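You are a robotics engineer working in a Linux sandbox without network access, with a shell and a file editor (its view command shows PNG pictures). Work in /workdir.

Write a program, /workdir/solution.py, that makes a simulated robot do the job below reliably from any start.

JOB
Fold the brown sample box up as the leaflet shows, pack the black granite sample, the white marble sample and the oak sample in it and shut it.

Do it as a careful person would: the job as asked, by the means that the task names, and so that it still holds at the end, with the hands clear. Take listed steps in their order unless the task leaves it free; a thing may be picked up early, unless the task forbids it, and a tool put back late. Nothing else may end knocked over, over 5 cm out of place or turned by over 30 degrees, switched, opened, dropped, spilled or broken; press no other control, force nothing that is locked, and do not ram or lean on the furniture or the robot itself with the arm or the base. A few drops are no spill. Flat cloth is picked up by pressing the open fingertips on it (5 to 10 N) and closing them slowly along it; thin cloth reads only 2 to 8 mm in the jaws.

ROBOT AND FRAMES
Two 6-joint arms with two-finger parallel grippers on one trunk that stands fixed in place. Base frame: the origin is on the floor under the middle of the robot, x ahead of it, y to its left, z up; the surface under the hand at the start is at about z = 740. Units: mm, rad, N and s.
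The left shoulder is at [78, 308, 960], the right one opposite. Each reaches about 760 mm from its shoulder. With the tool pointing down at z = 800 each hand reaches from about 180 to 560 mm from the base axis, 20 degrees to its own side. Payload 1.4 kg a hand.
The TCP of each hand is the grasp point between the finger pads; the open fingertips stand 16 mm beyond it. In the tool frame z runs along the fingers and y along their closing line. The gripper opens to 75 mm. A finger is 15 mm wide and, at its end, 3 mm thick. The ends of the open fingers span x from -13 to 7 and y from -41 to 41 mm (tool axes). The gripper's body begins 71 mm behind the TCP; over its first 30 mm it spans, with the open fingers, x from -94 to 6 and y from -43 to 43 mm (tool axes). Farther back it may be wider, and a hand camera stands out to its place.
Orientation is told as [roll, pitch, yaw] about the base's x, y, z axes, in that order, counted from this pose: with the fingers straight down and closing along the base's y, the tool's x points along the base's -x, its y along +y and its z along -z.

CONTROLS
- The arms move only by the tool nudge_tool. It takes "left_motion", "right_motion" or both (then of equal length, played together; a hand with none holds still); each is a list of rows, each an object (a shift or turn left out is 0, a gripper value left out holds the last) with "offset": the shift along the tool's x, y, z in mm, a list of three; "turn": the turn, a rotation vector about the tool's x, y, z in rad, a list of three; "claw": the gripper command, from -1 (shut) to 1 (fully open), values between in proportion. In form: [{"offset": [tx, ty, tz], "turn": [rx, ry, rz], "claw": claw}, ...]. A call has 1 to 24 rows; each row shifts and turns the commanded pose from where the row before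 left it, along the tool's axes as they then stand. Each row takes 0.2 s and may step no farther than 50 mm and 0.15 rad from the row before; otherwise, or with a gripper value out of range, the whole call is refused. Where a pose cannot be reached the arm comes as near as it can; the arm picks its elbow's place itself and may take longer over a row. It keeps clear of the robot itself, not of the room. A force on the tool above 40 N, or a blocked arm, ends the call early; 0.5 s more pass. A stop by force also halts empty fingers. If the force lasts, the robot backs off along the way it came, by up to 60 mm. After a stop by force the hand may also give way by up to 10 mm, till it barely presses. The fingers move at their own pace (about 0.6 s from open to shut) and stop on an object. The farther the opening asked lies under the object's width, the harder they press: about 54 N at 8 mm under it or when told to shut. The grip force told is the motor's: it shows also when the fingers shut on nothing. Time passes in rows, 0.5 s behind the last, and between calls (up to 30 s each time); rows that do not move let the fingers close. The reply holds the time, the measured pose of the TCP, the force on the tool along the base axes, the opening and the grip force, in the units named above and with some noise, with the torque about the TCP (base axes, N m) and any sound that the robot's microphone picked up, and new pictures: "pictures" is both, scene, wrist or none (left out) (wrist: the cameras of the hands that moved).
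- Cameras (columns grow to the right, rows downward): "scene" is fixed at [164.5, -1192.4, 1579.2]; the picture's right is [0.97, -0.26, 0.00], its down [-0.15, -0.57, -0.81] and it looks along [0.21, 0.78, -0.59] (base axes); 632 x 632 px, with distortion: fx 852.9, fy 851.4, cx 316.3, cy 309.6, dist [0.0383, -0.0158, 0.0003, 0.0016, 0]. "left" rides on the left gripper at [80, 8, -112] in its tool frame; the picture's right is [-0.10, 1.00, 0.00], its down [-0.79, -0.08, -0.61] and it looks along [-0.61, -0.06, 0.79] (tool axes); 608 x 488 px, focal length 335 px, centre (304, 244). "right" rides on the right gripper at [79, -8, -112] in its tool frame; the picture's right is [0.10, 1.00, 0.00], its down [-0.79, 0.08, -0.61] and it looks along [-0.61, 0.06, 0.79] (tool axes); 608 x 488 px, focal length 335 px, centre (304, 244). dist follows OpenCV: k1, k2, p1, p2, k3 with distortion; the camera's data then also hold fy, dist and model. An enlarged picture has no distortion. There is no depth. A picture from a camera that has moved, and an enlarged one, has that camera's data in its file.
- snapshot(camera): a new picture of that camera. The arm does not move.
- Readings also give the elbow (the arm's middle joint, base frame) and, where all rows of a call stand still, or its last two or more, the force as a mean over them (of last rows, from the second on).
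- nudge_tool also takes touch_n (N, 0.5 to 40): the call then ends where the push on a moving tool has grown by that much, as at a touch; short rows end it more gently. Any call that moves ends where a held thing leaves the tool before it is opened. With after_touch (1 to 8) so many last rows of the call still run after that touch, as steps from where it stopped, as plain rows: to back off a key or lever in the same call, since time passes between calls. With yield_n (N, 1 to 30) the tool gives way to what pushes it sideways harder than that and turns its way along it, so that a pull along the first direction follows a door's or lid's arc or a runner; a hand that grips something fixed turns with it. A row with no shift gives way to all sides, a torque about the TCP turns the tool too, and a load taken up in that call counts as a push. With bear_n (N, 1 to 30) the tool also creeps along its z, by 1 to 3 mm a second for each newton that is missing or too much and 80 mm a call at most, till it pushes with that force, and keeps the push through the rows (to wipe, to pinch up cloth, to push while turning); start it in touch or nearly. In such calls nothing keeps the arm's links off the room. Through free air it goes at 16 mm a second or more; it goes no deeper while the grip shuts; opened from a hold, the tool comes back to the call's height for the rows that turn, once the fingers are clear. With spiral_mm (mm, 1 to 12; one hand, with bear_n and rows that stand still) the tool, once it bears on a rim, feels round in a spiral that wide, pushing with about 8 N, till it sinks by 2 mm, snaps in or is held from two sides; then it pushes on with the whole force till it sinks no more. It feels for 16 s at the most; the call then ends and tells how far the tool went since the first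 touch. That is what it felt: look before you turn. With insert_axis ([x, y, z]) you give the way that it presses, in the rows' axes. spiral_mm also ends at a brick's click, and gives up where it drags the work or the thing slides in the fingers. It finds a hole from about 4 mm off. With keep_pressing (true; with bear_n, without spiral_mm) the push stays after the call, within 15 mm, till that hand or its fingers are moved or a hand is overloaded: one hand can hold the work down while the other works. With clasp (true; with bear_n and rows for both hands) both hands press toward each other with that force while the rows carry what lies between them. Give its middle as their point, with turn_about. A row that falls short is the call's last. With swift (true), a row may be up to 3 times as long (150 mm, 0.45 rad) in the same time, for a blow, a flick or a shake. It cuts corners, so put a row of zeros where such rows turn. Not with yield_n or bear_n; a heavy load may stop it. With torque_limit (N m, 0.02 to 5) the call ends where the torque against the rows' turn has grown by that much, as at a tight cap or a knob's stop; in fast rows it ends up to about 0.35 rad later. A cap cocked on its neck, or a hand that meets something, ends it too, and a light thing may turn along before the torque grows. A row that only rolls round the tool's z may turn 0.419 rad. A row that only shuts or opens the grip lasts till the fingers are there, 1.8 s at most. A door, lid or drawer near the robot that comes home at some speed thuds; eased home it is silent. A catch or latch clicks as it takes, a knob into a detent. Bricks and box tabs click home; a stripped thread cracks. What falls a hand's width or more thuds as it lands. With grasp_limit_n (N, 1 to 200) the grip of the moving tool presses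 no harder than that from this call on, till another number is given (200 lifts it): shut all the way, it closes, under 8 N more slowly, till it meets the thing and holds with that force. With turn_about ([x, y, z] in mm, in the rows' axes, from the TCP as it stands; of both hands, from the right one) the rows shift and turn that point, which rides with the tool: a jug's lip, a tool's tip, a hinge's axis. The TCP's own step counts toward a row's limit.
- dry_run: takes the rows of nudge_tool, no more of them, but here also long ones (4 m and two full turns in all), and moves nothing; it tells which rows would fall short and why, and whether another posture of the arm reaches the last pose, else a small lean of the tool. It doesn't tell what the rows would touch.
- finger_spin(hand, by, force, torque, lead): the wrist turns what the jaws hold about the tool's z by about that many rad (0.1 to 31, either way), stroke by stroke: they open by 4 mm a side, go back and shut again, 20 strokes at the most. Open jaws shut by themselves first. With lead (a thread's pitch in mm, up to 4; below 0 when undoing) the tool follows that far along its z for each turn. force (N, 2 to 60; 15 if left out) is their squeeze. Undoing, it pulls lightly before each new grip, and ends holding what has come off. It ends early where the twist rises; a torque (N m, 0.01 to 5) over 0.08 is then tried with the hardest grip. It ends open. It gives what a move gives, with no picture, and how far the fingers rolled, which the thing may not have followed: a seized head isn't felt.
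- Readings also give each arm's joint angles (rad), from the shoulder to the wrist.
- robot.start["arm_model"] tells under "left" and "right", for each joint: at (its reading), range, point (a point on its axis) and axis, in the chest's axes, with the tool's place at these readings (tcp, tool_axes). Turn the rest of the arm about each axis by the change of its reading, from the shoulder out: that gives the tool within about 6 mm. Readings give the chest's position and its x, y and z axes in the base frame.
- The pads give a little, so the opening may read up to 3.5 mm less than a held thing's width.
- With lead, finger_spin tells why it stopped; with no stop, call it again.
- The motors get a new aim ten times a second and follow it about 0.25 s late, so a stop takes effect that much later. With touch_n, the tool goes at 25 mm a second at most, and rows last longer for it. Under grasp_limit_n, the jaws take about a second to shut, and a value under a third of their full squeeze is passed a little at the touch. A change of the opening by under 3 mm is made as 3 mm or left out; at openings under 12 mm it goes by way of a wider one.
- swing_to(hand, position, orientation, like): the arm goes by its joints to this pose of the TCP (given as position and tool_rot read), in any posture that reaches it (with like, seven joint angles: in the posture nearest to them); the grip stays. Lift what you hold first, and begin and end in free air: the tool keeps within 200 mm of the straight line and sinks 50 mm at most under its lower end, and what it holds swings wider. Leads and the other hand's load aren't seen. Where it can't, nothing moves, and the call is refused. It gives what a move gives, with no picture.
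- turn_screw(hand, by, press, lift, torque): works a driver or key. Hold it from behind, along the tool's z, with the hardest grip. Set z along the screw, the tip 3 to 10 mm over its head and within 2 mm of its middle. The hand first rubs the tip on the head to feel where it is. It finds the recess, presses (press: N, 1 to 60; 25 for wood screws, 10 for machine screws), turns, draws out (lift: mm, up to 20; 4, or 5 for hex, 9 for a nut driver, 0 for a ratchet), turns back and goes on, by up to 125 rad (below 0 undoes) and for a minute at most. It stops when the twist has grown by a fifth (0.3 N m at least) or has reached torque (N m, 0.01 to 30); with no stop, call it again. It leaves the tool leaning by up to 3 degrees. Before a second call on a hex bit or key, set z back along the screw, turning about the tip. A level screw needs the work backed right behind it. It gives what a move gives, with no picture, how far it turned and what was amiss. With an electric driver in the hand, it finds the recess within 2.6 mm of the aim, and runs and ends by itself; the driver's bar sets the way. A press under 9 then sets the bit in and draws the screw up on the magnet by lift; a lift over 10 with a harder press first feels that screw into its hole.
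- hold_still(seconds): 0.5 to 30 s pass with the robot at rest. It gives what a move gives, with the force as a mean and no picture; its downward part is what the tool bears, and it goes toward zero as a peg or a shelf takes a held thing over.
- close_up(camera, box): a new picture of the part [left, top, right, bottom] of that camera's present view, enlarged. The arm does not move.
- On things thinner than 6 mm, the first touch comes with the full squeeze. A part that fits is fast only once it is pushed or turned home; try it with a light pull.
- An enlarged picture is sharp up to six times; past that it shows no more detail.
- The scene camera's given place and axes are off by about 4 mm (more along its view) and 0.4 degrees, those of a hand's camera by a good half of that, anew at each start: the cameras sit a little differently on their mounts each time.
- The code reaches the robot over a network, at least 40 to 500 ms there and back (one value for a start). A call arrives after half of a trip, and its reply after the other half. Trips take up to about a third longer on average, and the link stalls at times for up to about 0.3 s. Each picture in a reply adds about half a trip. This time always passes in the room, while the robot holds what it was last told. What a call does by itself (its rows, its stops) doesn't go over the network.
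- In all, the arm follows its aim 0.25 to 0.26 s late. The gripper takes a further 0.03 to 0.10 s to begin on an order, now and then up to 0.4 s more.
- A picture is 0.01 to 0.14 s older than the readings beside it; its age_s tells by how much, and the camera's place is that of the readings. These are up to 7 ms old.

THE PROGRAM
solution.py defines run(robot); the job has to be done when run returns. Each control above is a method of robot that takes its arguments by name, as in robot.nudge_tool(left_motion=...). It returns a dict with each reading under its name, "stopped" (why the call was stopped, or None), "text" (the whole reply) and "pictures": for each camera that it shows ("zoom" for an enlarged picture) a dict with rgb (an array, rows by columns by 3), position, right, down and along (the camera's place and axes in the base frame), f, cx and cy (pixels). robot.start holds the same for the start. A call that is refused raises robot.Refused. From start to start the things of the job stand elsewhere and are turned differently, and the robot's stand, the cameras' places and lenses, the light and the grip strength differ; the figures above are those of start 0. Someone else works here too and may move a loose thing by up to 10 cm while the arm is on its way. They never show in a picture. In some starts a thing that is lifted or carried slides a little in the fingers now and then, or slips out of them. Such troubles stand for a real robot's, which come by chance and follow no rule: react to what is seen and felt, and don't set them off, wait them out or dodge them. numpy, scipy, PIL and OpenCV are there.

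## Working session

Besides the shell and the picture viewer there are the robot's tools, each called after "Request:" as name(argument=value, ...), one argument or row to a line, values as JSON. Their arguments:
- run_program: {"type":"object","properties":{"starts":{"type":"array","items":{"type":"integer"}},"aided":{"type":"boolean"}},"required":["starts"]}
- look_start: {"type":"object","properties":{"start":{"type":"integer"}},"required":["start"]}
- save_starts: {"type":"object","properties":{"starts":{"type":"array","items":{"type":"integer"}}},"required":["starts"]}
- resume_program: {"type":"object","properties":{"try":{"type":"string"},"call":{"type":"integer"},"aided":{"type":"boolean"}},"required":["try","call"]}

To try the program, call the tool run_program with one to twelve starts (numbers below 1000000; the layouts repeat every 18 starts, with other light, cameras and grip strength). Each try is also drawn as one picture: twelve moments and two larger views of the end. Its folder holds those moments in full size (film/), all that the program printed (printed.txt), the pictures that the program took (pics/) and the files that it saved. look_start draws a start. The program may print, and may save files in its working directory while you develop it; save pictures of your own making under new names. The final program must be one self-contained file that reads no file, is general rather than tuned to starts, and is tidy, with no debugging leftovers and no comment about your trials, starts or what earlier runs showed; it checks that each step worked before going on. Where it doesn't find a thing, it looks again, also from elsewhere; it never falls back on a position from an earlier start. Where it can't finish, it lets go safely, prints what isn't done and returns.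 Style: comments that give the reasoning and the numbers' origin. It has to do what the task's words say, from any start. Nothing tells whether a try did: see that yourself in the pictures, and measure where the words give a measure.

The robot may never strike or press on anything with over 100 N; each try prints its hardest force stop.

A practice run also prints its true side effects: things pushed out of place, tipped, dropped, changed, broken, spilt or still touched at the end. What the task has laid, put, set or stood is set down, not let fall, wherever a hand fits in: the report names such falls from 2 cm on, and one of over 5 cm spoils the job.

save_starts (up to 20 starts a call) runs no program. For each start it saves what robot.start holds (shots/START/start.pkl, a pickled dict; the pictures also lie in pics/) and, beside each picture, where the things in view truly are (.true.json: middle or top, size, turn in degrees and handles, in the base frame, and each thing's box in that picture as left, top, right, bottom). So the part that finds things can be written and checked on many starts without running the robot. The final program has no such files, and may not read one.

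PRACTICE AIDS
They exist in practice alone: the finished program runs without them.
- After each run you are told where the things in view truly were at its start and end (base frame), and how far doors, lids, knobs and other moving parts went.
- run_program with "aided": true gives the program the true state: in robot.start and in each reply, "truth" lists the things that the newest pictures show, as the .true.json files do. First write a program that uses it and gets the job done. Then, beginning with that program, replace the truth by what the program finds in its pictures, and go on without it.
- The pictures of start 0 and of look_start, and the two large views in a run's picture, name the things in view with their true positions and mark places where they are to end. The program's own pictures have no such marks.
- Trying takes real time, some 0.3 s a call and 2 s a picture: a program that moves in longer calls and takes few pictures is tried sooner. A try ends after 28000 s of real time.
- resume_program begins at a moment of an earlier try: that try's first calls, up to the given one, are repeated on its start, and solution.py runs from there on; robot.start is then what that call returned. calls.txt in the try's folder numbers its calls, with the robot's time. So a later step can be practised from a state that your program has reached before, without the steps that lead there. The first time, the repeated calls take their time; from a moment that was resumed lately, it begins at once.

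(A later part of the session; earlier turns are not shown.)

```bash
cd /workdir; grep -A300 "stance" runs/072_start19/log.txt | tail -n +10 | sed 's/ t[0-9]* //; s/  */ /g; s/r([^)]*) e([^)]*) w[^ ]* g[^ ]* F[^ ]*//; s/ e([^)]*)//' | grep -v '^ [0-9]* *$' | cut -c1-140
```

```text
 391 l(49,194,4.6) w0.0 g42 F3 
 392 l(51,179,2.1) w0.0 g42 F4 top11 inner-1
 393 l(51,174,17.9) w0.0 g42 F-4 front2 top22 inner3
 394 l(51,161,41.1) w0.0 g42 F-3 front9 top33 inner8
 395 l(51,159,47.0) w39.4 g0 F-5 front21 top39 inner10
 396 l(50,139,60.3) w55.8 g0 F-3 front44
 397 l(48,109,68.3) w56.1 g0 F3 front69 top34 inner8 fs82 ffe85
 398 l(50,82,65.0) w56.1 g0 F3 front88 top32 ffe91 nfe90
 399 l(50,72,58.3) w56.1 g0 F4 front92 top43 inner11 ffe100 nfe101
 400 l(51,67,52.5) w53.0 g0 F6 top57 inner14 ffe102 nfe103
 401 l(51,64,48.7) w44.0 g0 F8 top54 inner32
 402 l(51,63,45.9) w36.9 g4 F9 inner42 fs84 ffe101 ns84 nfe101
 403 l(51,66,44.1) w30.4 g7 F11 top46 inner61 ffe99 nfe99
 404 l(53,67,58.3) w50.5 g0 F-2 front90 top43 inner41 ffe93 nfe93
 405 l(53,67,58.3) w50.5 g0 F-1 
 406 l(53,68,36.8) w50.5 g0 F8 top54 inner63 ffe94 nfe94
 407 l(54,66,33.8) w50.5 g0 F6 inner65
 408 l(53,74,11.1) w43.7 g2 F3 front88 top58 inner94 fs86 ffe89 ns86 nfe89
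 409 l(53,75,7.9) w43.7 g1 F4 inner95
 FAILED Failed('test') ['do_step', 'roll_front', 'p2']
 410 l(54,74,5.7) w63.9 g0 F3 front86 top49 inner84
 411 l(53,75,33.8) w63.9 g0 F-3 front59 top30 inner49 fs84 ffe88 ns82
 412 l(57,72,76.6) w63.9 g0 F-3 front52
 413 l(56,73,118.4) w63.9 g0 F-3 
 414  nfe88
 421 l(72,191,114.4) w74.7 g0 F1 
 look 422 lrl [0.94, 0.94, 0.97] [334.5 -57.4 12.2] front49 top51 inner27 | err [2.8 2. 0.3] front-3 top21 inner-22 fs-3 ffe-6 ns-3 cpu2.8
STEP front wall call 422 t726
 stance left 46
 426 l(50,190,69.2) w0.0 g39 F-2 
 glance l [-2. -1.7 0.1] 0.98
 431 l(44,197,29.1) w0.0 g38 F2 
 432 l(46,195,4.6) w0.0 g38 F2 
 433 l(54,166,9.3) w0.0 g39 F2 
 434 l(54,161,26.8) w0.0 g39 F-4 
 435 l(52,107,51.2) w0.0 g38 F-3 front55
 436 l(54,107,49.0) w40.0 g0 F5 front59 top32 inner52
 437 l(54,96,44.9) w56.1 g0 F4 front68 top35 inner56
 438 l(54,77,40.7) w56.1 g0 F4 front79 top37 inner58
 439 l(55,64,32.7) w56.1 g1 F3 front81 top40 inner65
 440 l(55,63,31.2) w56.1 g1 F-2 front83 inner67 nfe90
 441 l(55,65,30.9) w53.3 g1 F2 inner73 ns84
 442 l(56,66,34.5) w42.8 g1 F2 front84 top42 inner76 ffe89 nfe89
 443 l(55,69,30.1) w34.1 g1 F4 front87 top48 inner84
 444 l(55,71,28.5) w27.9 g3 F4 front88 inner93 fs85
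 445 l(55,71,17.3) w39.1 g1 F5 top50 inner96 ns86
 446 l(55,72,14.4) w39.1 g1 F5 top52 inner97
 447 l(32,70,16.6) w30.1 g2 F-1 top50 inner100 SLIP
 448 l(19,71,17.8) w30.1 g2 F3  
 449 l(-30,71,11.1) w30.4 g3 F2  top48 inner103
 450 l(-31,71,9.7) w30.1 g3 F8  
 451 l(-30,70,10.1) w29.1 g11 F22 inner104 fs86
 452 l(-33,72,5.7) w29.1 g10 F29 top56 inner98
 453 l(-32,70,4.2) w36.6 g0 F28 front91 top86 inner62 fs89 ffe92 ns89 nfe92
 454 l(-32,70,4.1) w36.6 g0 F28 top88 inner61
 455 l(-32,70,3.9) w36.6 g0 F28 
 456 l(-32,70,3.9) w36.6 g0 F30 
 457 l(-32,67,8.3) w37.2 g1 F-2 front87 top73 inner71 fs88 ffe89 ns88 nfe89
 458 l(-32,67,8.4) w37.2 g1 F-2 
 459 l(-36,73,8.1) w23.6 g2 F0 front88 top68 inner94
 460 l(-37,78,8.1) w11.5 g20 F0 front90 top70 inner107
 461 l(-37,79,8.2) w9.0 g24 F0 top72 inner109
 462 l(-37,79,8.5) w9.0 g24 F21 
 463 l(-37,79,8.6) w9.0 g24 F21 
 464 l(-39,81,5.8) w9.0 g25 F29 top76 inner104
 465 l(-39,81,5.0) w9.9 g7 F29 top91 inner89 fs89 ns89 ! heard: click, click
 466 l(-39,81,5.0) w9.9 g6 F30 
 467 l(-39,81,5.0) w9.9 g6 F30 
 468 l(-40,89,3.4) w33.2 g0 F30 ffe91 nfe91
 469 l(-49,80,12.8) w33.8 g0 F-0 ffe90 nfe90
 470 l(-54,84,32.1) w33.8 g0 F-3 
 471 l(-53,82,74.5) w33.8 g0 F-4 
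 472 l(-53,82,116.8) w33.8 g0 F-3 
END real 307 sim 797 cpu 6
```

```bash
cd /workdir && export OMP_NUM_THREADS=1; cp -r src src_v9; grep -h "  cal" runs/068*/log.txt; cat src/e_vis.py
```

```text
  cal 20 lrrrrlllrrrrr [ 387.2 -177.2   30.7] [  7.2 -10.2  -1.3]
  cal 20 lllrrrrllllllrrrrrr [ 387.7 -176.4   30.9] [ 7.7 -9.4 -1.1]
  cal 20 lllrrrllllllrrrr [353.6   5.  -10.1] [6.6 2.  0.9]
  cal 20 llllrrrllllllrrrrrr [353.2   4.5 -10.2] [6.2 1.5 0.8]
  cal 20 lllrrrlllllrrrrrr [ 285.9 -130.2  -11.1] [-13.1  -2.2  -0.1]
  cal 20 lllrrrrllllllrrrrrr [ 286.2 -130.6  -11.1] [-12.8  -2.6  -0.1]
  cal 20 lllrrrrlllllrrrrr [ 372.6 -166.7   -5.8] [-10.4 -12.7  -1.8]
  cal 20 llllrrrrllllllrrrrrr [ 372.7 -167.    -5.8] [-10.3 -13.   -1.8]
  cal 20 lllrrrrlllllrrr [401.3 -40.3  16.7] [0.3 3.7 0.7]
  cal 20 llllrrrrllllllrrrrrr [401.4 -40.5  16.8] [0.4 3.5 0.8]
  cal 20 lllrrrrllrrr [ 483.4 -121.9    8.3] [ 2.4 -0.9  0.3]
  cal 20 llllrrrrllllllrrrrrr [ 484.5 -123.2    8.3] [ 3.5 -2.2  0.3]


# ---------------------------------------------------------------- pictures
# Corners of a finger, from the middle of its tip's inner edge, and the gripper's body in the right hand's picture.
FINGER_HULL = A([(6.5, 0, 0), (6.5, 3, 0), (-6.2, 0, 0), (-93, 0, -67), (6.5, 0, -87), (6.5, 22, -65), (6.5, 26, -90)])
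BODY_IN_PICTURE = A([(15, 372), (285, 358), (295, 400), (500, 400), (500, 488), (15, 488)])
PLATE_POINTS = pose_grid(range(-156, 165, 20), range(-420, 421, 20), (800, 850))
CARD_OVER_TABLE = 0.565  # in log(red / blue); a camera's colour cast shifts both alike


class Camera:
    """A hand's camera at a posture of its arm."""

    def __init__(self, rig, h, q):
        self.arm, self.mate = rig.arms[h], rig.arms[other(h)]
        self.q, self.width, self.mate_q, self.mate_width = q, self.arm.width, self.mate.q, self.mate.width
        self.f, self.centre = self.arm.f, self.arm.centre
        self.place()

    def place(self):
        """Place the camera by the arm's calibration as it now is, and mark what the robot itself hides."""
        self.tip, R = self.arm.true(self.q)
        self.p, self.R = self.arm.camera(self.tip, R)
        self.home = self.p, self.R
        hidden = np.zeros(self.arm.shape, np.uint8)
        cv2.fillPoly(hidden, [BODY_IN_PICTURE if self.arm.side < 0 else BODY_IN_PICTURE * [-1, 1] + [608, 0]], 1)
        for side in (1, -1):
            corners = self.project(self.tip + ((FINGER_HULL + [0, self.width / 2, 0]) * [1, side, 1]) @ R.T)
            cv2.fillConvexPoly(hidden, cv2.convexHull(corners.astype(np.int32)), 1)
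        for centre, radius in zip(*self.mate.balls(self.mate_q, self.mate_width)):
            depth = (centre - self.p) @ self.R[:, 2]
            if depth > 30:
                cv2.circle(hidden, self.project(centre).astype(int), int((radius + 5) * self.f / depth), 1, -1)
        ahead = PLATE_POINTS[(PLATE_POINTS - self.p) @ self.R[:, 2] > 10]
        if len(ahead):
            cv2.fillConvexPoly(hidden, cv2.convexHull(self.project(ahead).astype(np.int32)), 1)
        self.open = 1 - cv2.dilate(hidden, np.ones((13, 13), np.uint8))

    def project(self, P):
        d = (P - self.p) @ self.R
        return self.centre + self.f * d[..., :2] / np.maximum(d[..., 2:], 5)

    def at(self, field, P):
        """A field's pixels at points of the room; 0 outside the picture."""
        u, v = np.moveaxis(np.clip(self.project(P), -1, 2000).astype(int), -1, 0)
        inside = (u > 0) & (v > 0) & (u < field.shape[1]) & (v < field.shape[0])
        return field[v * inside, u * inside] * inside.reshape(inside.shape + (1,) * (field.ndim - 2))

    def move(self, shift, turn):
        self.p, self.R = self.tip + shift + rv(turn) @ (self.p - self.tip), rv(turn) @ self.R


class View(Camera):
    """A picture from a hand's camera, taken now."""

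    def __init__(self, rig, h):
        self.rgb = rig.call("snapshot", camera=h)["pictures"][h]["rgb"]
        super().__init__(rig, h, rig.arms[h].q + rig.arms[h].lag)

    def place(self):
        super().place()
        colour = cv2.GaussianBlur(self.rgb.astype(np.float32), (0, 0), 0.7) + 8
        red, green, blue = np.moveaxis(colour, -1, 0)
        # In strong light the red channel is full before the others; card and table both have green^2 = 1.12 red blue.
        red = np.where(red > 256, np.maximum(red, green * green / blue / 1.12), red)
        self.light = green
        self.warmth = np.log(red / blue) - self.arm.cast[0]
        self.green = cv2.GaussianBlur(np.log(green * green / red / blue), (0, 0), 2) - self.arm.cast[1]
        self.brown = red - blue * math.exp(self.arm.cast[0])
        self.card = np.clip((self.warmth - CARD_OVER_TABLE / 2) / 0.12, -1, 1) * self.open
        self.table = (np.abs(self.warmth) < 0.25) & (self.green > -0.045) & (self.open > 0)


def placed(poses, P):
    """Points of a thing at the origin, for each of a stack of poses (x, y, degrees)."""
    flat = P.reshape(-1, 3) @ np.swapaxes(rots(EZ, poses[:, 2]), 1, 2) + (poses * [1, 1, 0])[:, None]
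    return flat.reshape(len(poses), *P.shape)


def search(parts, poses, step, size):
    """The pose at which outlines best part a colour from its surroundings, from coarse to fine, and its score.

    parts: (view, field that is +1 on the colour and -1 off it, outline points, their outward normals).
    """
    while True:
        score = 0
        for view, field, P, N in parts:
            k = max(1, int(step / 6))
            points = np.vstack([P[::k] - step * N[::k], P[::k] + step * N[::k]])
            signs = np.repeat([k, -k], len(points) // 2)
            score = score + np.concatenate([view.at(field, placed(some, points)) @ signs
                                            for some in np.array_split(poses, 1 + len(poses) // 1000)])
        if step < 4:
            return poses[score.argmax()], score.max()
        step /= 2
        near = pose_grid(*[(-1, 0, 1)] * 3) * [step, step, math.degrees(step / size)]
        poses = np.unique((poses[np.argsort(-score)[:int(4 * step)], None] + near).reshape(-1, 3).round(3), axis=0)


# ---------------------------------------------------------------- seeing the box
def edge_points():
    """Every 6 mm round each panel: the panel, the panel whose crease this is (0 at a cut edge), place, outward normal."""
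    rows = []
    for k, (name, panel) in enumerate(PANELS.items()):
        creases = [(j, p) for j, p in enumerate(PANELS.values()) if p.parent == name or (j == k and p.parent)]
        for a, b in zip(panel.outline, np.roll(panel.outline, -1, 0)):
            length, t = np.linalg.norm(b - a), unit(b - a)
            n = A([t[1], -t[0]]) * np.sign(A([t[1], -t[0]]) @ (a - panel.outline.mean(0)))
            for s in np.linspace(3, length - 3, max(1, int(length / 6))):
                u, v = a + s * t
                crease = 0
                for j, p in creases:
                    uj, vj, _ = (panel.at + panel.axes @ [u, v, 0] - p.at) @ p.axes
                    if abs(uj) < 0.8 and p.lo[1] < vj < p.hi[1]:
                        crease = j
                tab = name == "inner" and n[0] > 0.9 and 33.5 < abs(v) < 67
                rows.append((k, crease, u + 3.2 * tab, v, 0, *n, 0))
    rows = A(rows)
    return rows[:, 0].astype(int), rows[:, 1].astype(int), rows[:, 2:5], rows[:, 5:]


def half_planes(outline):
    hull = cv2.convexHull(outline.astype(np.float32))[:, 0].astype(float)
    t = unit(np.roll(hull, -1, 0) - hull)
    n = np.c_[t[:, 1], -t[:, 0]]
    n *= np.sign(dot(n, hull - hull.mean(0)))[:, None]
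    return np.resize(np.c_[n, -dot(n, hull)], (8, 3))


def lineage(name):
    return [name] + lineage(PANELS[name].parent) if PANELS[name].parent else []


EDGE_PANEL, EDGE_CREASE, EDGE_AT, EDGE_OUT = edge_points()
ALL = np.full(len(NAMES), True)
BOUNDS = A([half_planes(panel.outline) for panel in PANELS.values()])
MOVES_WITH = A([[crease in lineage(name) for crease in NAMES] for name in NAMES])


def first_hit(box, eye, P, own):
    """How far along the rays from the eye to P (1 at P) a panel other than their own is met; inf if none is."""
    e = np.einsum("kij,ki->kj", box.axes, eye - box.origins)[:, None]
    d = (P - eye) @ box.axes
    t = -e[..., 2] / (d[..., 2] + 1e-9)
    hit = e + t[..., None] * d
    hit[..., 2] = 1
    inside = ((hit @ np.swapaxes(BOUNDS, 1, 2)).max(-1) < 0.5) & (t > 0)
    inside[own, np.arange(len(P))] = False
    return np.where(inside, t, np.inf).min(0)


class Edges:
    """The edge points of some panels (a mask) as a view should show them."""

    def __init__(self, view, box, panels=ALL):
        i = np.nonzero(panels[EDGE_PANEL])[0]
        self.view, self.box, self.panel = view, box, EDGE_PANEL[i]
        axes = box.axes[self.panel]
        middle = box.origins[self.panel] + np.einsum("nij,nj->ni", axes, EDGE_AT[i])
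        self.N, normal, ray = np.einsum("nij,nj->ni", axes, EDGE_OUT[i]), axes[..., 2], middle - view.p
        aside = unit(cross(cross(normal, self.N), ray))
        aside *= np.sign(dot(aside, self.N))[:, None]
        self.backed = first_hit(box, view.p, middle + 5 * aside, self.panel) < np.inf
        # Against the table the brown ends with the face that is turned to the camera, for a cut edge is dark.
        dark_line = self.backed & (dot(self.N, ray) < 0)
        self.P = middle - (CARD / 2 * np.sign(dot(normal, ray)) * ~dark_line)[:, None] * normal
        self.uv = view.project(self.P)
        self.n = unit(view.project(self.P + aside) - self.uv)
        self.within = A([self.P - 3 * self.N, self.P - 3 * self.N - 3 * aside])
        covered = first_hit(box, view.p, self.P - aside, self.panel) < 1 - 4 / np.linalg.norm(ray, axis=1)
        crease = EDGE_CREASE[i] > 0
        self.seen = ~covered & ~(crease & self.backed) & (view.at(view.open, self.P + 3 * aside) > 0) & (view.at(view.open, self.P - 3 * aside) > 0)

    def match(self, reach):
        """For the seen points: the strongest step in brown within reach (pixels), and how far out it lies."""
        uv, n, view = self.uv[self.seen], self.n[self.seen], self.view
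        s = np.arange(-reach - 1, reach + 1.01, 0.5)
        q = (uv[:, None] + s[:, None] * n[:, None] - 0.5)[..., ::-1].transpose(2, 0, 1)
        value = map_coordinates(view.brown, q, order=1, mode="nearest")
        step, s = (value[:, :-4] - value[:, 4:]) / (value.max(1, keepdims=True).clip(0) + 25), s[2:-2]
        step = np.where(self.backed[self.seen, None], np.abs(step), step) * map_coordinates(view.open, q, order=0)[:, 2:-2]
        step *= 1 - 0.3 * (s / reach) ** 2
        best = step.max(1)
        w = np.maximum(0, step - 0.6 * best[:, None]) * (np.abs(s - s[step.argmax(1)][:, None]) < 2)
        return best, dot(w, s) / (w.sum(1) + 1e-9)

    def support(self, reach=2.5):
        """For each point: up to 1 where the picture shows the edge, below 0 where it doesn't or shows no card."""
        out = 2.0 * np.minimum(self.view.at(self.view.card, self.within).max(0), 0)
        out[self.seen] += np.clip(self.match(reach)[0] / 0.08 - 1, -1, 1)
        return out

    def slopes(self):
        """How the seen points move outward in the picture with the box's pose and creases, and with the camera's place."""
        view, box = self.view, self.box
        P, uv, normal = self.P[self.seen], self.uv[self.seen], self.n[self.seen]
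        G = np.c_[normal * view.f, -dot(normal, uv - view.centre)] @ view.R.T / ((P - view.p) @ view.R[:, 2:])
        creases = dot(cross(P[:, None] - box.origins, G[:, None]), -box.axes[..., 1]) * MOVES_WITH[self.panel[self.seen]]
        return np.c_[G[:, :2], np.radians(np.c_[cross(P - box.o, G)[:, 2], creases])], -np.c_[G, cross(P - view.tip, G)]

    def noise(self):
        return np.where(self.backed[self.seen], 3.0, 1.0)


def refine(views, box, spread, slack, reaches=(6, 4, 3, 2.5, 2.5), panels=ALL):
    """Fit the box to the pictures' edges (Gauss-Newton). Gives the box and the information matrix of the pictures.

    spread: how far its pose and its angles may be off; slack: how far each camera may be. The cameras stay where it puts them.
    """
    prior = np.concatenate([spread, *slack]) ** -2.0
    x, n = np.zeros(len(prior)), len(spread)
    start = np.r_[box.pose, list(box.angles.values())]
    for reach in reaches:
        H, g = np.zeros((len(x), len(x))), -prior * x
        for k, view in enumerate(views):
            e = Edges(view, box, panels)
            strength, off = e.match(reach)
            J = np.zeros((len(off), len(x)))
            J[:, :n], J[:, n + 6 * k:n + 6 * k + 6] = e.slopes()
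            w = (strength > 0.07) / (e.noise() ** 2 + (off / max(0.6, reach / 4)) ** 2)
            H, g = H + (J.T * w) @ J, g + J.T @ (w * off)
        step = np.linalg.solve(H + np.diag(prior), g)
        x += step
        box = Box((start + x[:n])[:3], dict(zip(NAMES, (start + x[:n])[3:])))
        for k, view in enumerate(views):
            view.move(*step[n + 6 * k:n + 6 * k + 6].reshape(2, 3))
    return box, H


def viewpoints(rig, h, target, distances, blocks, steepest=45, n=2500):
    """Postures from which a hand's camera has the target in the part of its picture that the fingers leave free."""
    arm, rng = rig.arms[h], rig.rng
    ray = A([-sind(20), 0, cosd(20)])
    R = rots(EZ, rng.uniform(0, 360, n)) @ rots(EY, steepest * rng.uniform(0, 1, n) ** 0.5) @ rots(EZ, rng.uniform(0, 360, n)) @ DOWN @ Ry(20)
    eye = target - rng.uniform(*distances, (n, 1)) * (R @ ray)
    tip = eye - R @ arm.cam_p
    q, room = arm.ik(tip, R)
    q = q[(room > 0.1) & (tip[:, 2] > TABLE + 70) & (q[:, 1] > -0.43) & (q[:, 2] < 2.35)]
    return q[rig.gap(h, q, 75, (), [block([0, 0, TABLE], [2000, 2000, 30]), *blocks]) > 25]
```

```bash
cd /workdir && wc -l src/*.py && cat mk.sh && cat dev/e.py
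```

```text
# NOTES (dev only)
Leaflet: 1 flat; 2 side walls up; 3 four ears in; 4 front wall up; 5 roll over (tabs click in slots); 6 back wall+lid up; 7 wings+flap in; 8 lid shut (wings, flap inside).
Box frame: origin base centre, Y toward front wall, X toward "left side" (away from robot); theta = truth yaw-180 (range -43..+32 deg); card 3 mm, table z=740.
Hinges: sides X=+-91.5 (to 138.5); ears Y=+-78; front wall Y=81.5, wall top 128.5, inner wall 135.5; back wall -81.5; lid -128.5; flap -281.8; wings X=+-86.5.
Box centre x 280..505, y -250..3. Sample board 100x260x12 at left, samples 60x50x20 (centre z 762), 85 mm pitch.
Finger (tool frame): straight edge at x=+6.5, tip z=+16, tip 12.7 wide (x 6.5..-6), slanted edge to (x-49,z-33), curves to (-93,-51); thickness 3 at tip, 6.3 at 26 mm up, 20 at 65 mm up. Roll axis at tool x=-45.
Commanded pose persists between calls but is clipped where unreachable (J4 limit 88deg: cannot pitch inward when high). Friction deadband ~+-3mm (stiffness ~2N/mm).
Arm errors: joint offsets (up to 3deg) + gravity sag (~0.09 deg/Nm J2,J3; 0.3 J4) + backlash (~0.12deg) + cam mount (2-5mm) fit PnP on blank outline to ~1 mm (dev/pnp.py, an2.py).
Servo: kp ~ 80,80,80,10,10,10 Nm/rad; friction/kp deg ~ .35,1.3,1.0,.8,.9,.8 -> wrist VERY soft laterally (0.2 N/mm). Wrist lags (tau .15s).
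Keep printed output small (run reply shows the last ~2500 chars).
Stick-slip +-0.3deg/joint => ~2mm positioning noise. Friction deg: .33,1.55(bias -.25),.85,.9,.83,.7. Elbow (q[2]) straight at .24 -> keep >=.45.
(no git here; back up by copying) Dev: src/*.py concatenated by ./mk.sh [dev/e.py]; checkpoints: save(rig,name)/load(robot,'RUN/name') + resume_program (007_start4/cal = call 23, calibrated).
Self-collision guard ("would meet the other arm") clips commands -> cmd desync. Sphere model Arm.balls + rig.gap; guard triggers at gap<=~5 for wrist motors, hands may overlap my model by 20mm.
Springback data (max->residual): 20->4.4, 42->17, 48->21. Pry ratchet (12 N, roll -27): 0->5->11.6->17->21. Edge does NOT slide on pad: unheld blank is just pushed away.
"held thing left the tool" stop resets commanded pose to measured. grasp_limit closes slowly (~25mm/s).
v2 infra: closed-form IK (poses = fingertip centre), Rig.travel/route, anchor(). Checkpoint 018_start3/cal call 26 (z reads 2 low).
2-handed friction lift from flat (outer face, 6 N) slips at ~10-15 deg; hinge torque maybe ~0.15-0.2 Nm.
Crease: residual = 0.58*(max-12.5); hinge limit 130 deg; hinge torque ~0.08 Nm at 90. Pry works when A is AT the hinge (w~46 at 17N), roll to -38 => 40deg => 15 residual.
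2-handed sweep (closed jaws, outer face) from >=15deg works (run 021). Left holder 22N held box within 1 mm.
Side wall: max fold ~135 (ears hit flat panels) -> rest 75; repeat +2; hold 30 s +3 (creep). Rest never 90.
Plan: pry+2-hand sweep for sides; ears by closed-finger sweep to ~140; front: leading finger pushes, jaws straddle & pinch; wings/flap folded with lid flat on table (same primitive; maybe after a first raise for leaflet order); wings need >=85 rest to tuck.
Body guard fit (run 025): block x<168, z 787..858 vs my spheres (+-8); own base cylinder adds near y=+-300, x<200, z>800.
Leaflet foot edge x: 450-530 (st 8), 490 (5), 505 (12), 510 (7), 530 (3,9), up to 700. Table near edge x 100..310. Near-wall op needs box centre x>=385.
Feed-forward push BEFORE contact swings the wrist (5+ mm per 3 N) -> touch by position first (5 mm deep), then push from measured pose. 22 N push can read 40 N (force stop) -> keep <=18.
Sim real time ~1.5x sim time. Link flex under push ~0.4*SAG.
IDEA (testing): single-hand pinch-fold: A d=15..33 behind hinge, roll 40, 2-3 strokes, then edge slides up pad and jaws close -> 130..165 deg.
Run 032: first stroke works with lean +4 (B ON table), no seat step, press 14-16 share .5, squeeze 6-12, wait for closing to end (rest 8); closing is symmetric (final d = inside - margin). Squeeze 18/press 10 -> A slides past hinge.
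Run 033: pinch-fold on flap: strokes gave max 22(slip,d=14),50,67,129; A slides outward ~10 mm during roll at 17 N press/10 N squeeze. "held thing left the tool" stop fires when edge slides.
Run 034: SINGLE-HAND stroke() WORKS: flap 2 strokes -> 141 (rest 78); side 3 strokes -> 135 (rest 72). Edge slides on pad when rel angle >~34 (mu~0.6). First stroke needs tilt<=10..15 (far edge x<=500). ckpt 034_start16/farside call 101.
Run 035: flap reaches >=160 (d=36 too big: B slips past edge -> use d<=30). Ear sweep works (138-153 -> rest 75-84) but lowers side rest by ~8 and can jam if side is pushed past 90 (push far out/low). A stop seems to reset BOTH hands' commands.
   77 src/a_geo.py
  185 src/b_arm.py
  173 src/c_rig.py
   79 src/d_box.py
  239 src/e_vis.py
  153 src/f_survey.py
   86 src/g_room.py
  108 src/h_track.py
   86 src/k_stance.py
   73 src/l_site.py
  400 src/m_moves.py
   48 src/n_pack.py
   73 src/w_flow.py
  155 src/x_dev.py
 1935 total
#!/bin/bash
cd /workdir; cat src/[a-w]_*.py src/x_dev.py ${1:-dev/e.py} > solution.py; python3 -c "import ast;ast.parse(open('solution.py').read())"
def run(robot):
    Dev.assist = True
    Dev.stop = lambda what: what != "front wall" or Dev.rig.tries[what] > 1
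    @wrap("hold_down")
    def _(old, *a): old(*a); Dev.chunk = 3
    play = Rig.play
    def p2(self, tracks, **k):
        if self.tries["front wall"] == 1 and [t for t in tracks.values() if t[0][1] == claw_of(30)]: raise Failed("test")
        return play(self, tracks, **k)
    Rig.play = p2
    @wrap("look")
    def _(old, *a):
        Dev.chunk = 0
        if Dev.rig.clicked: raise Stop
        return old(*a)
    dev_run(robot, [("068_start19", 365)])
```

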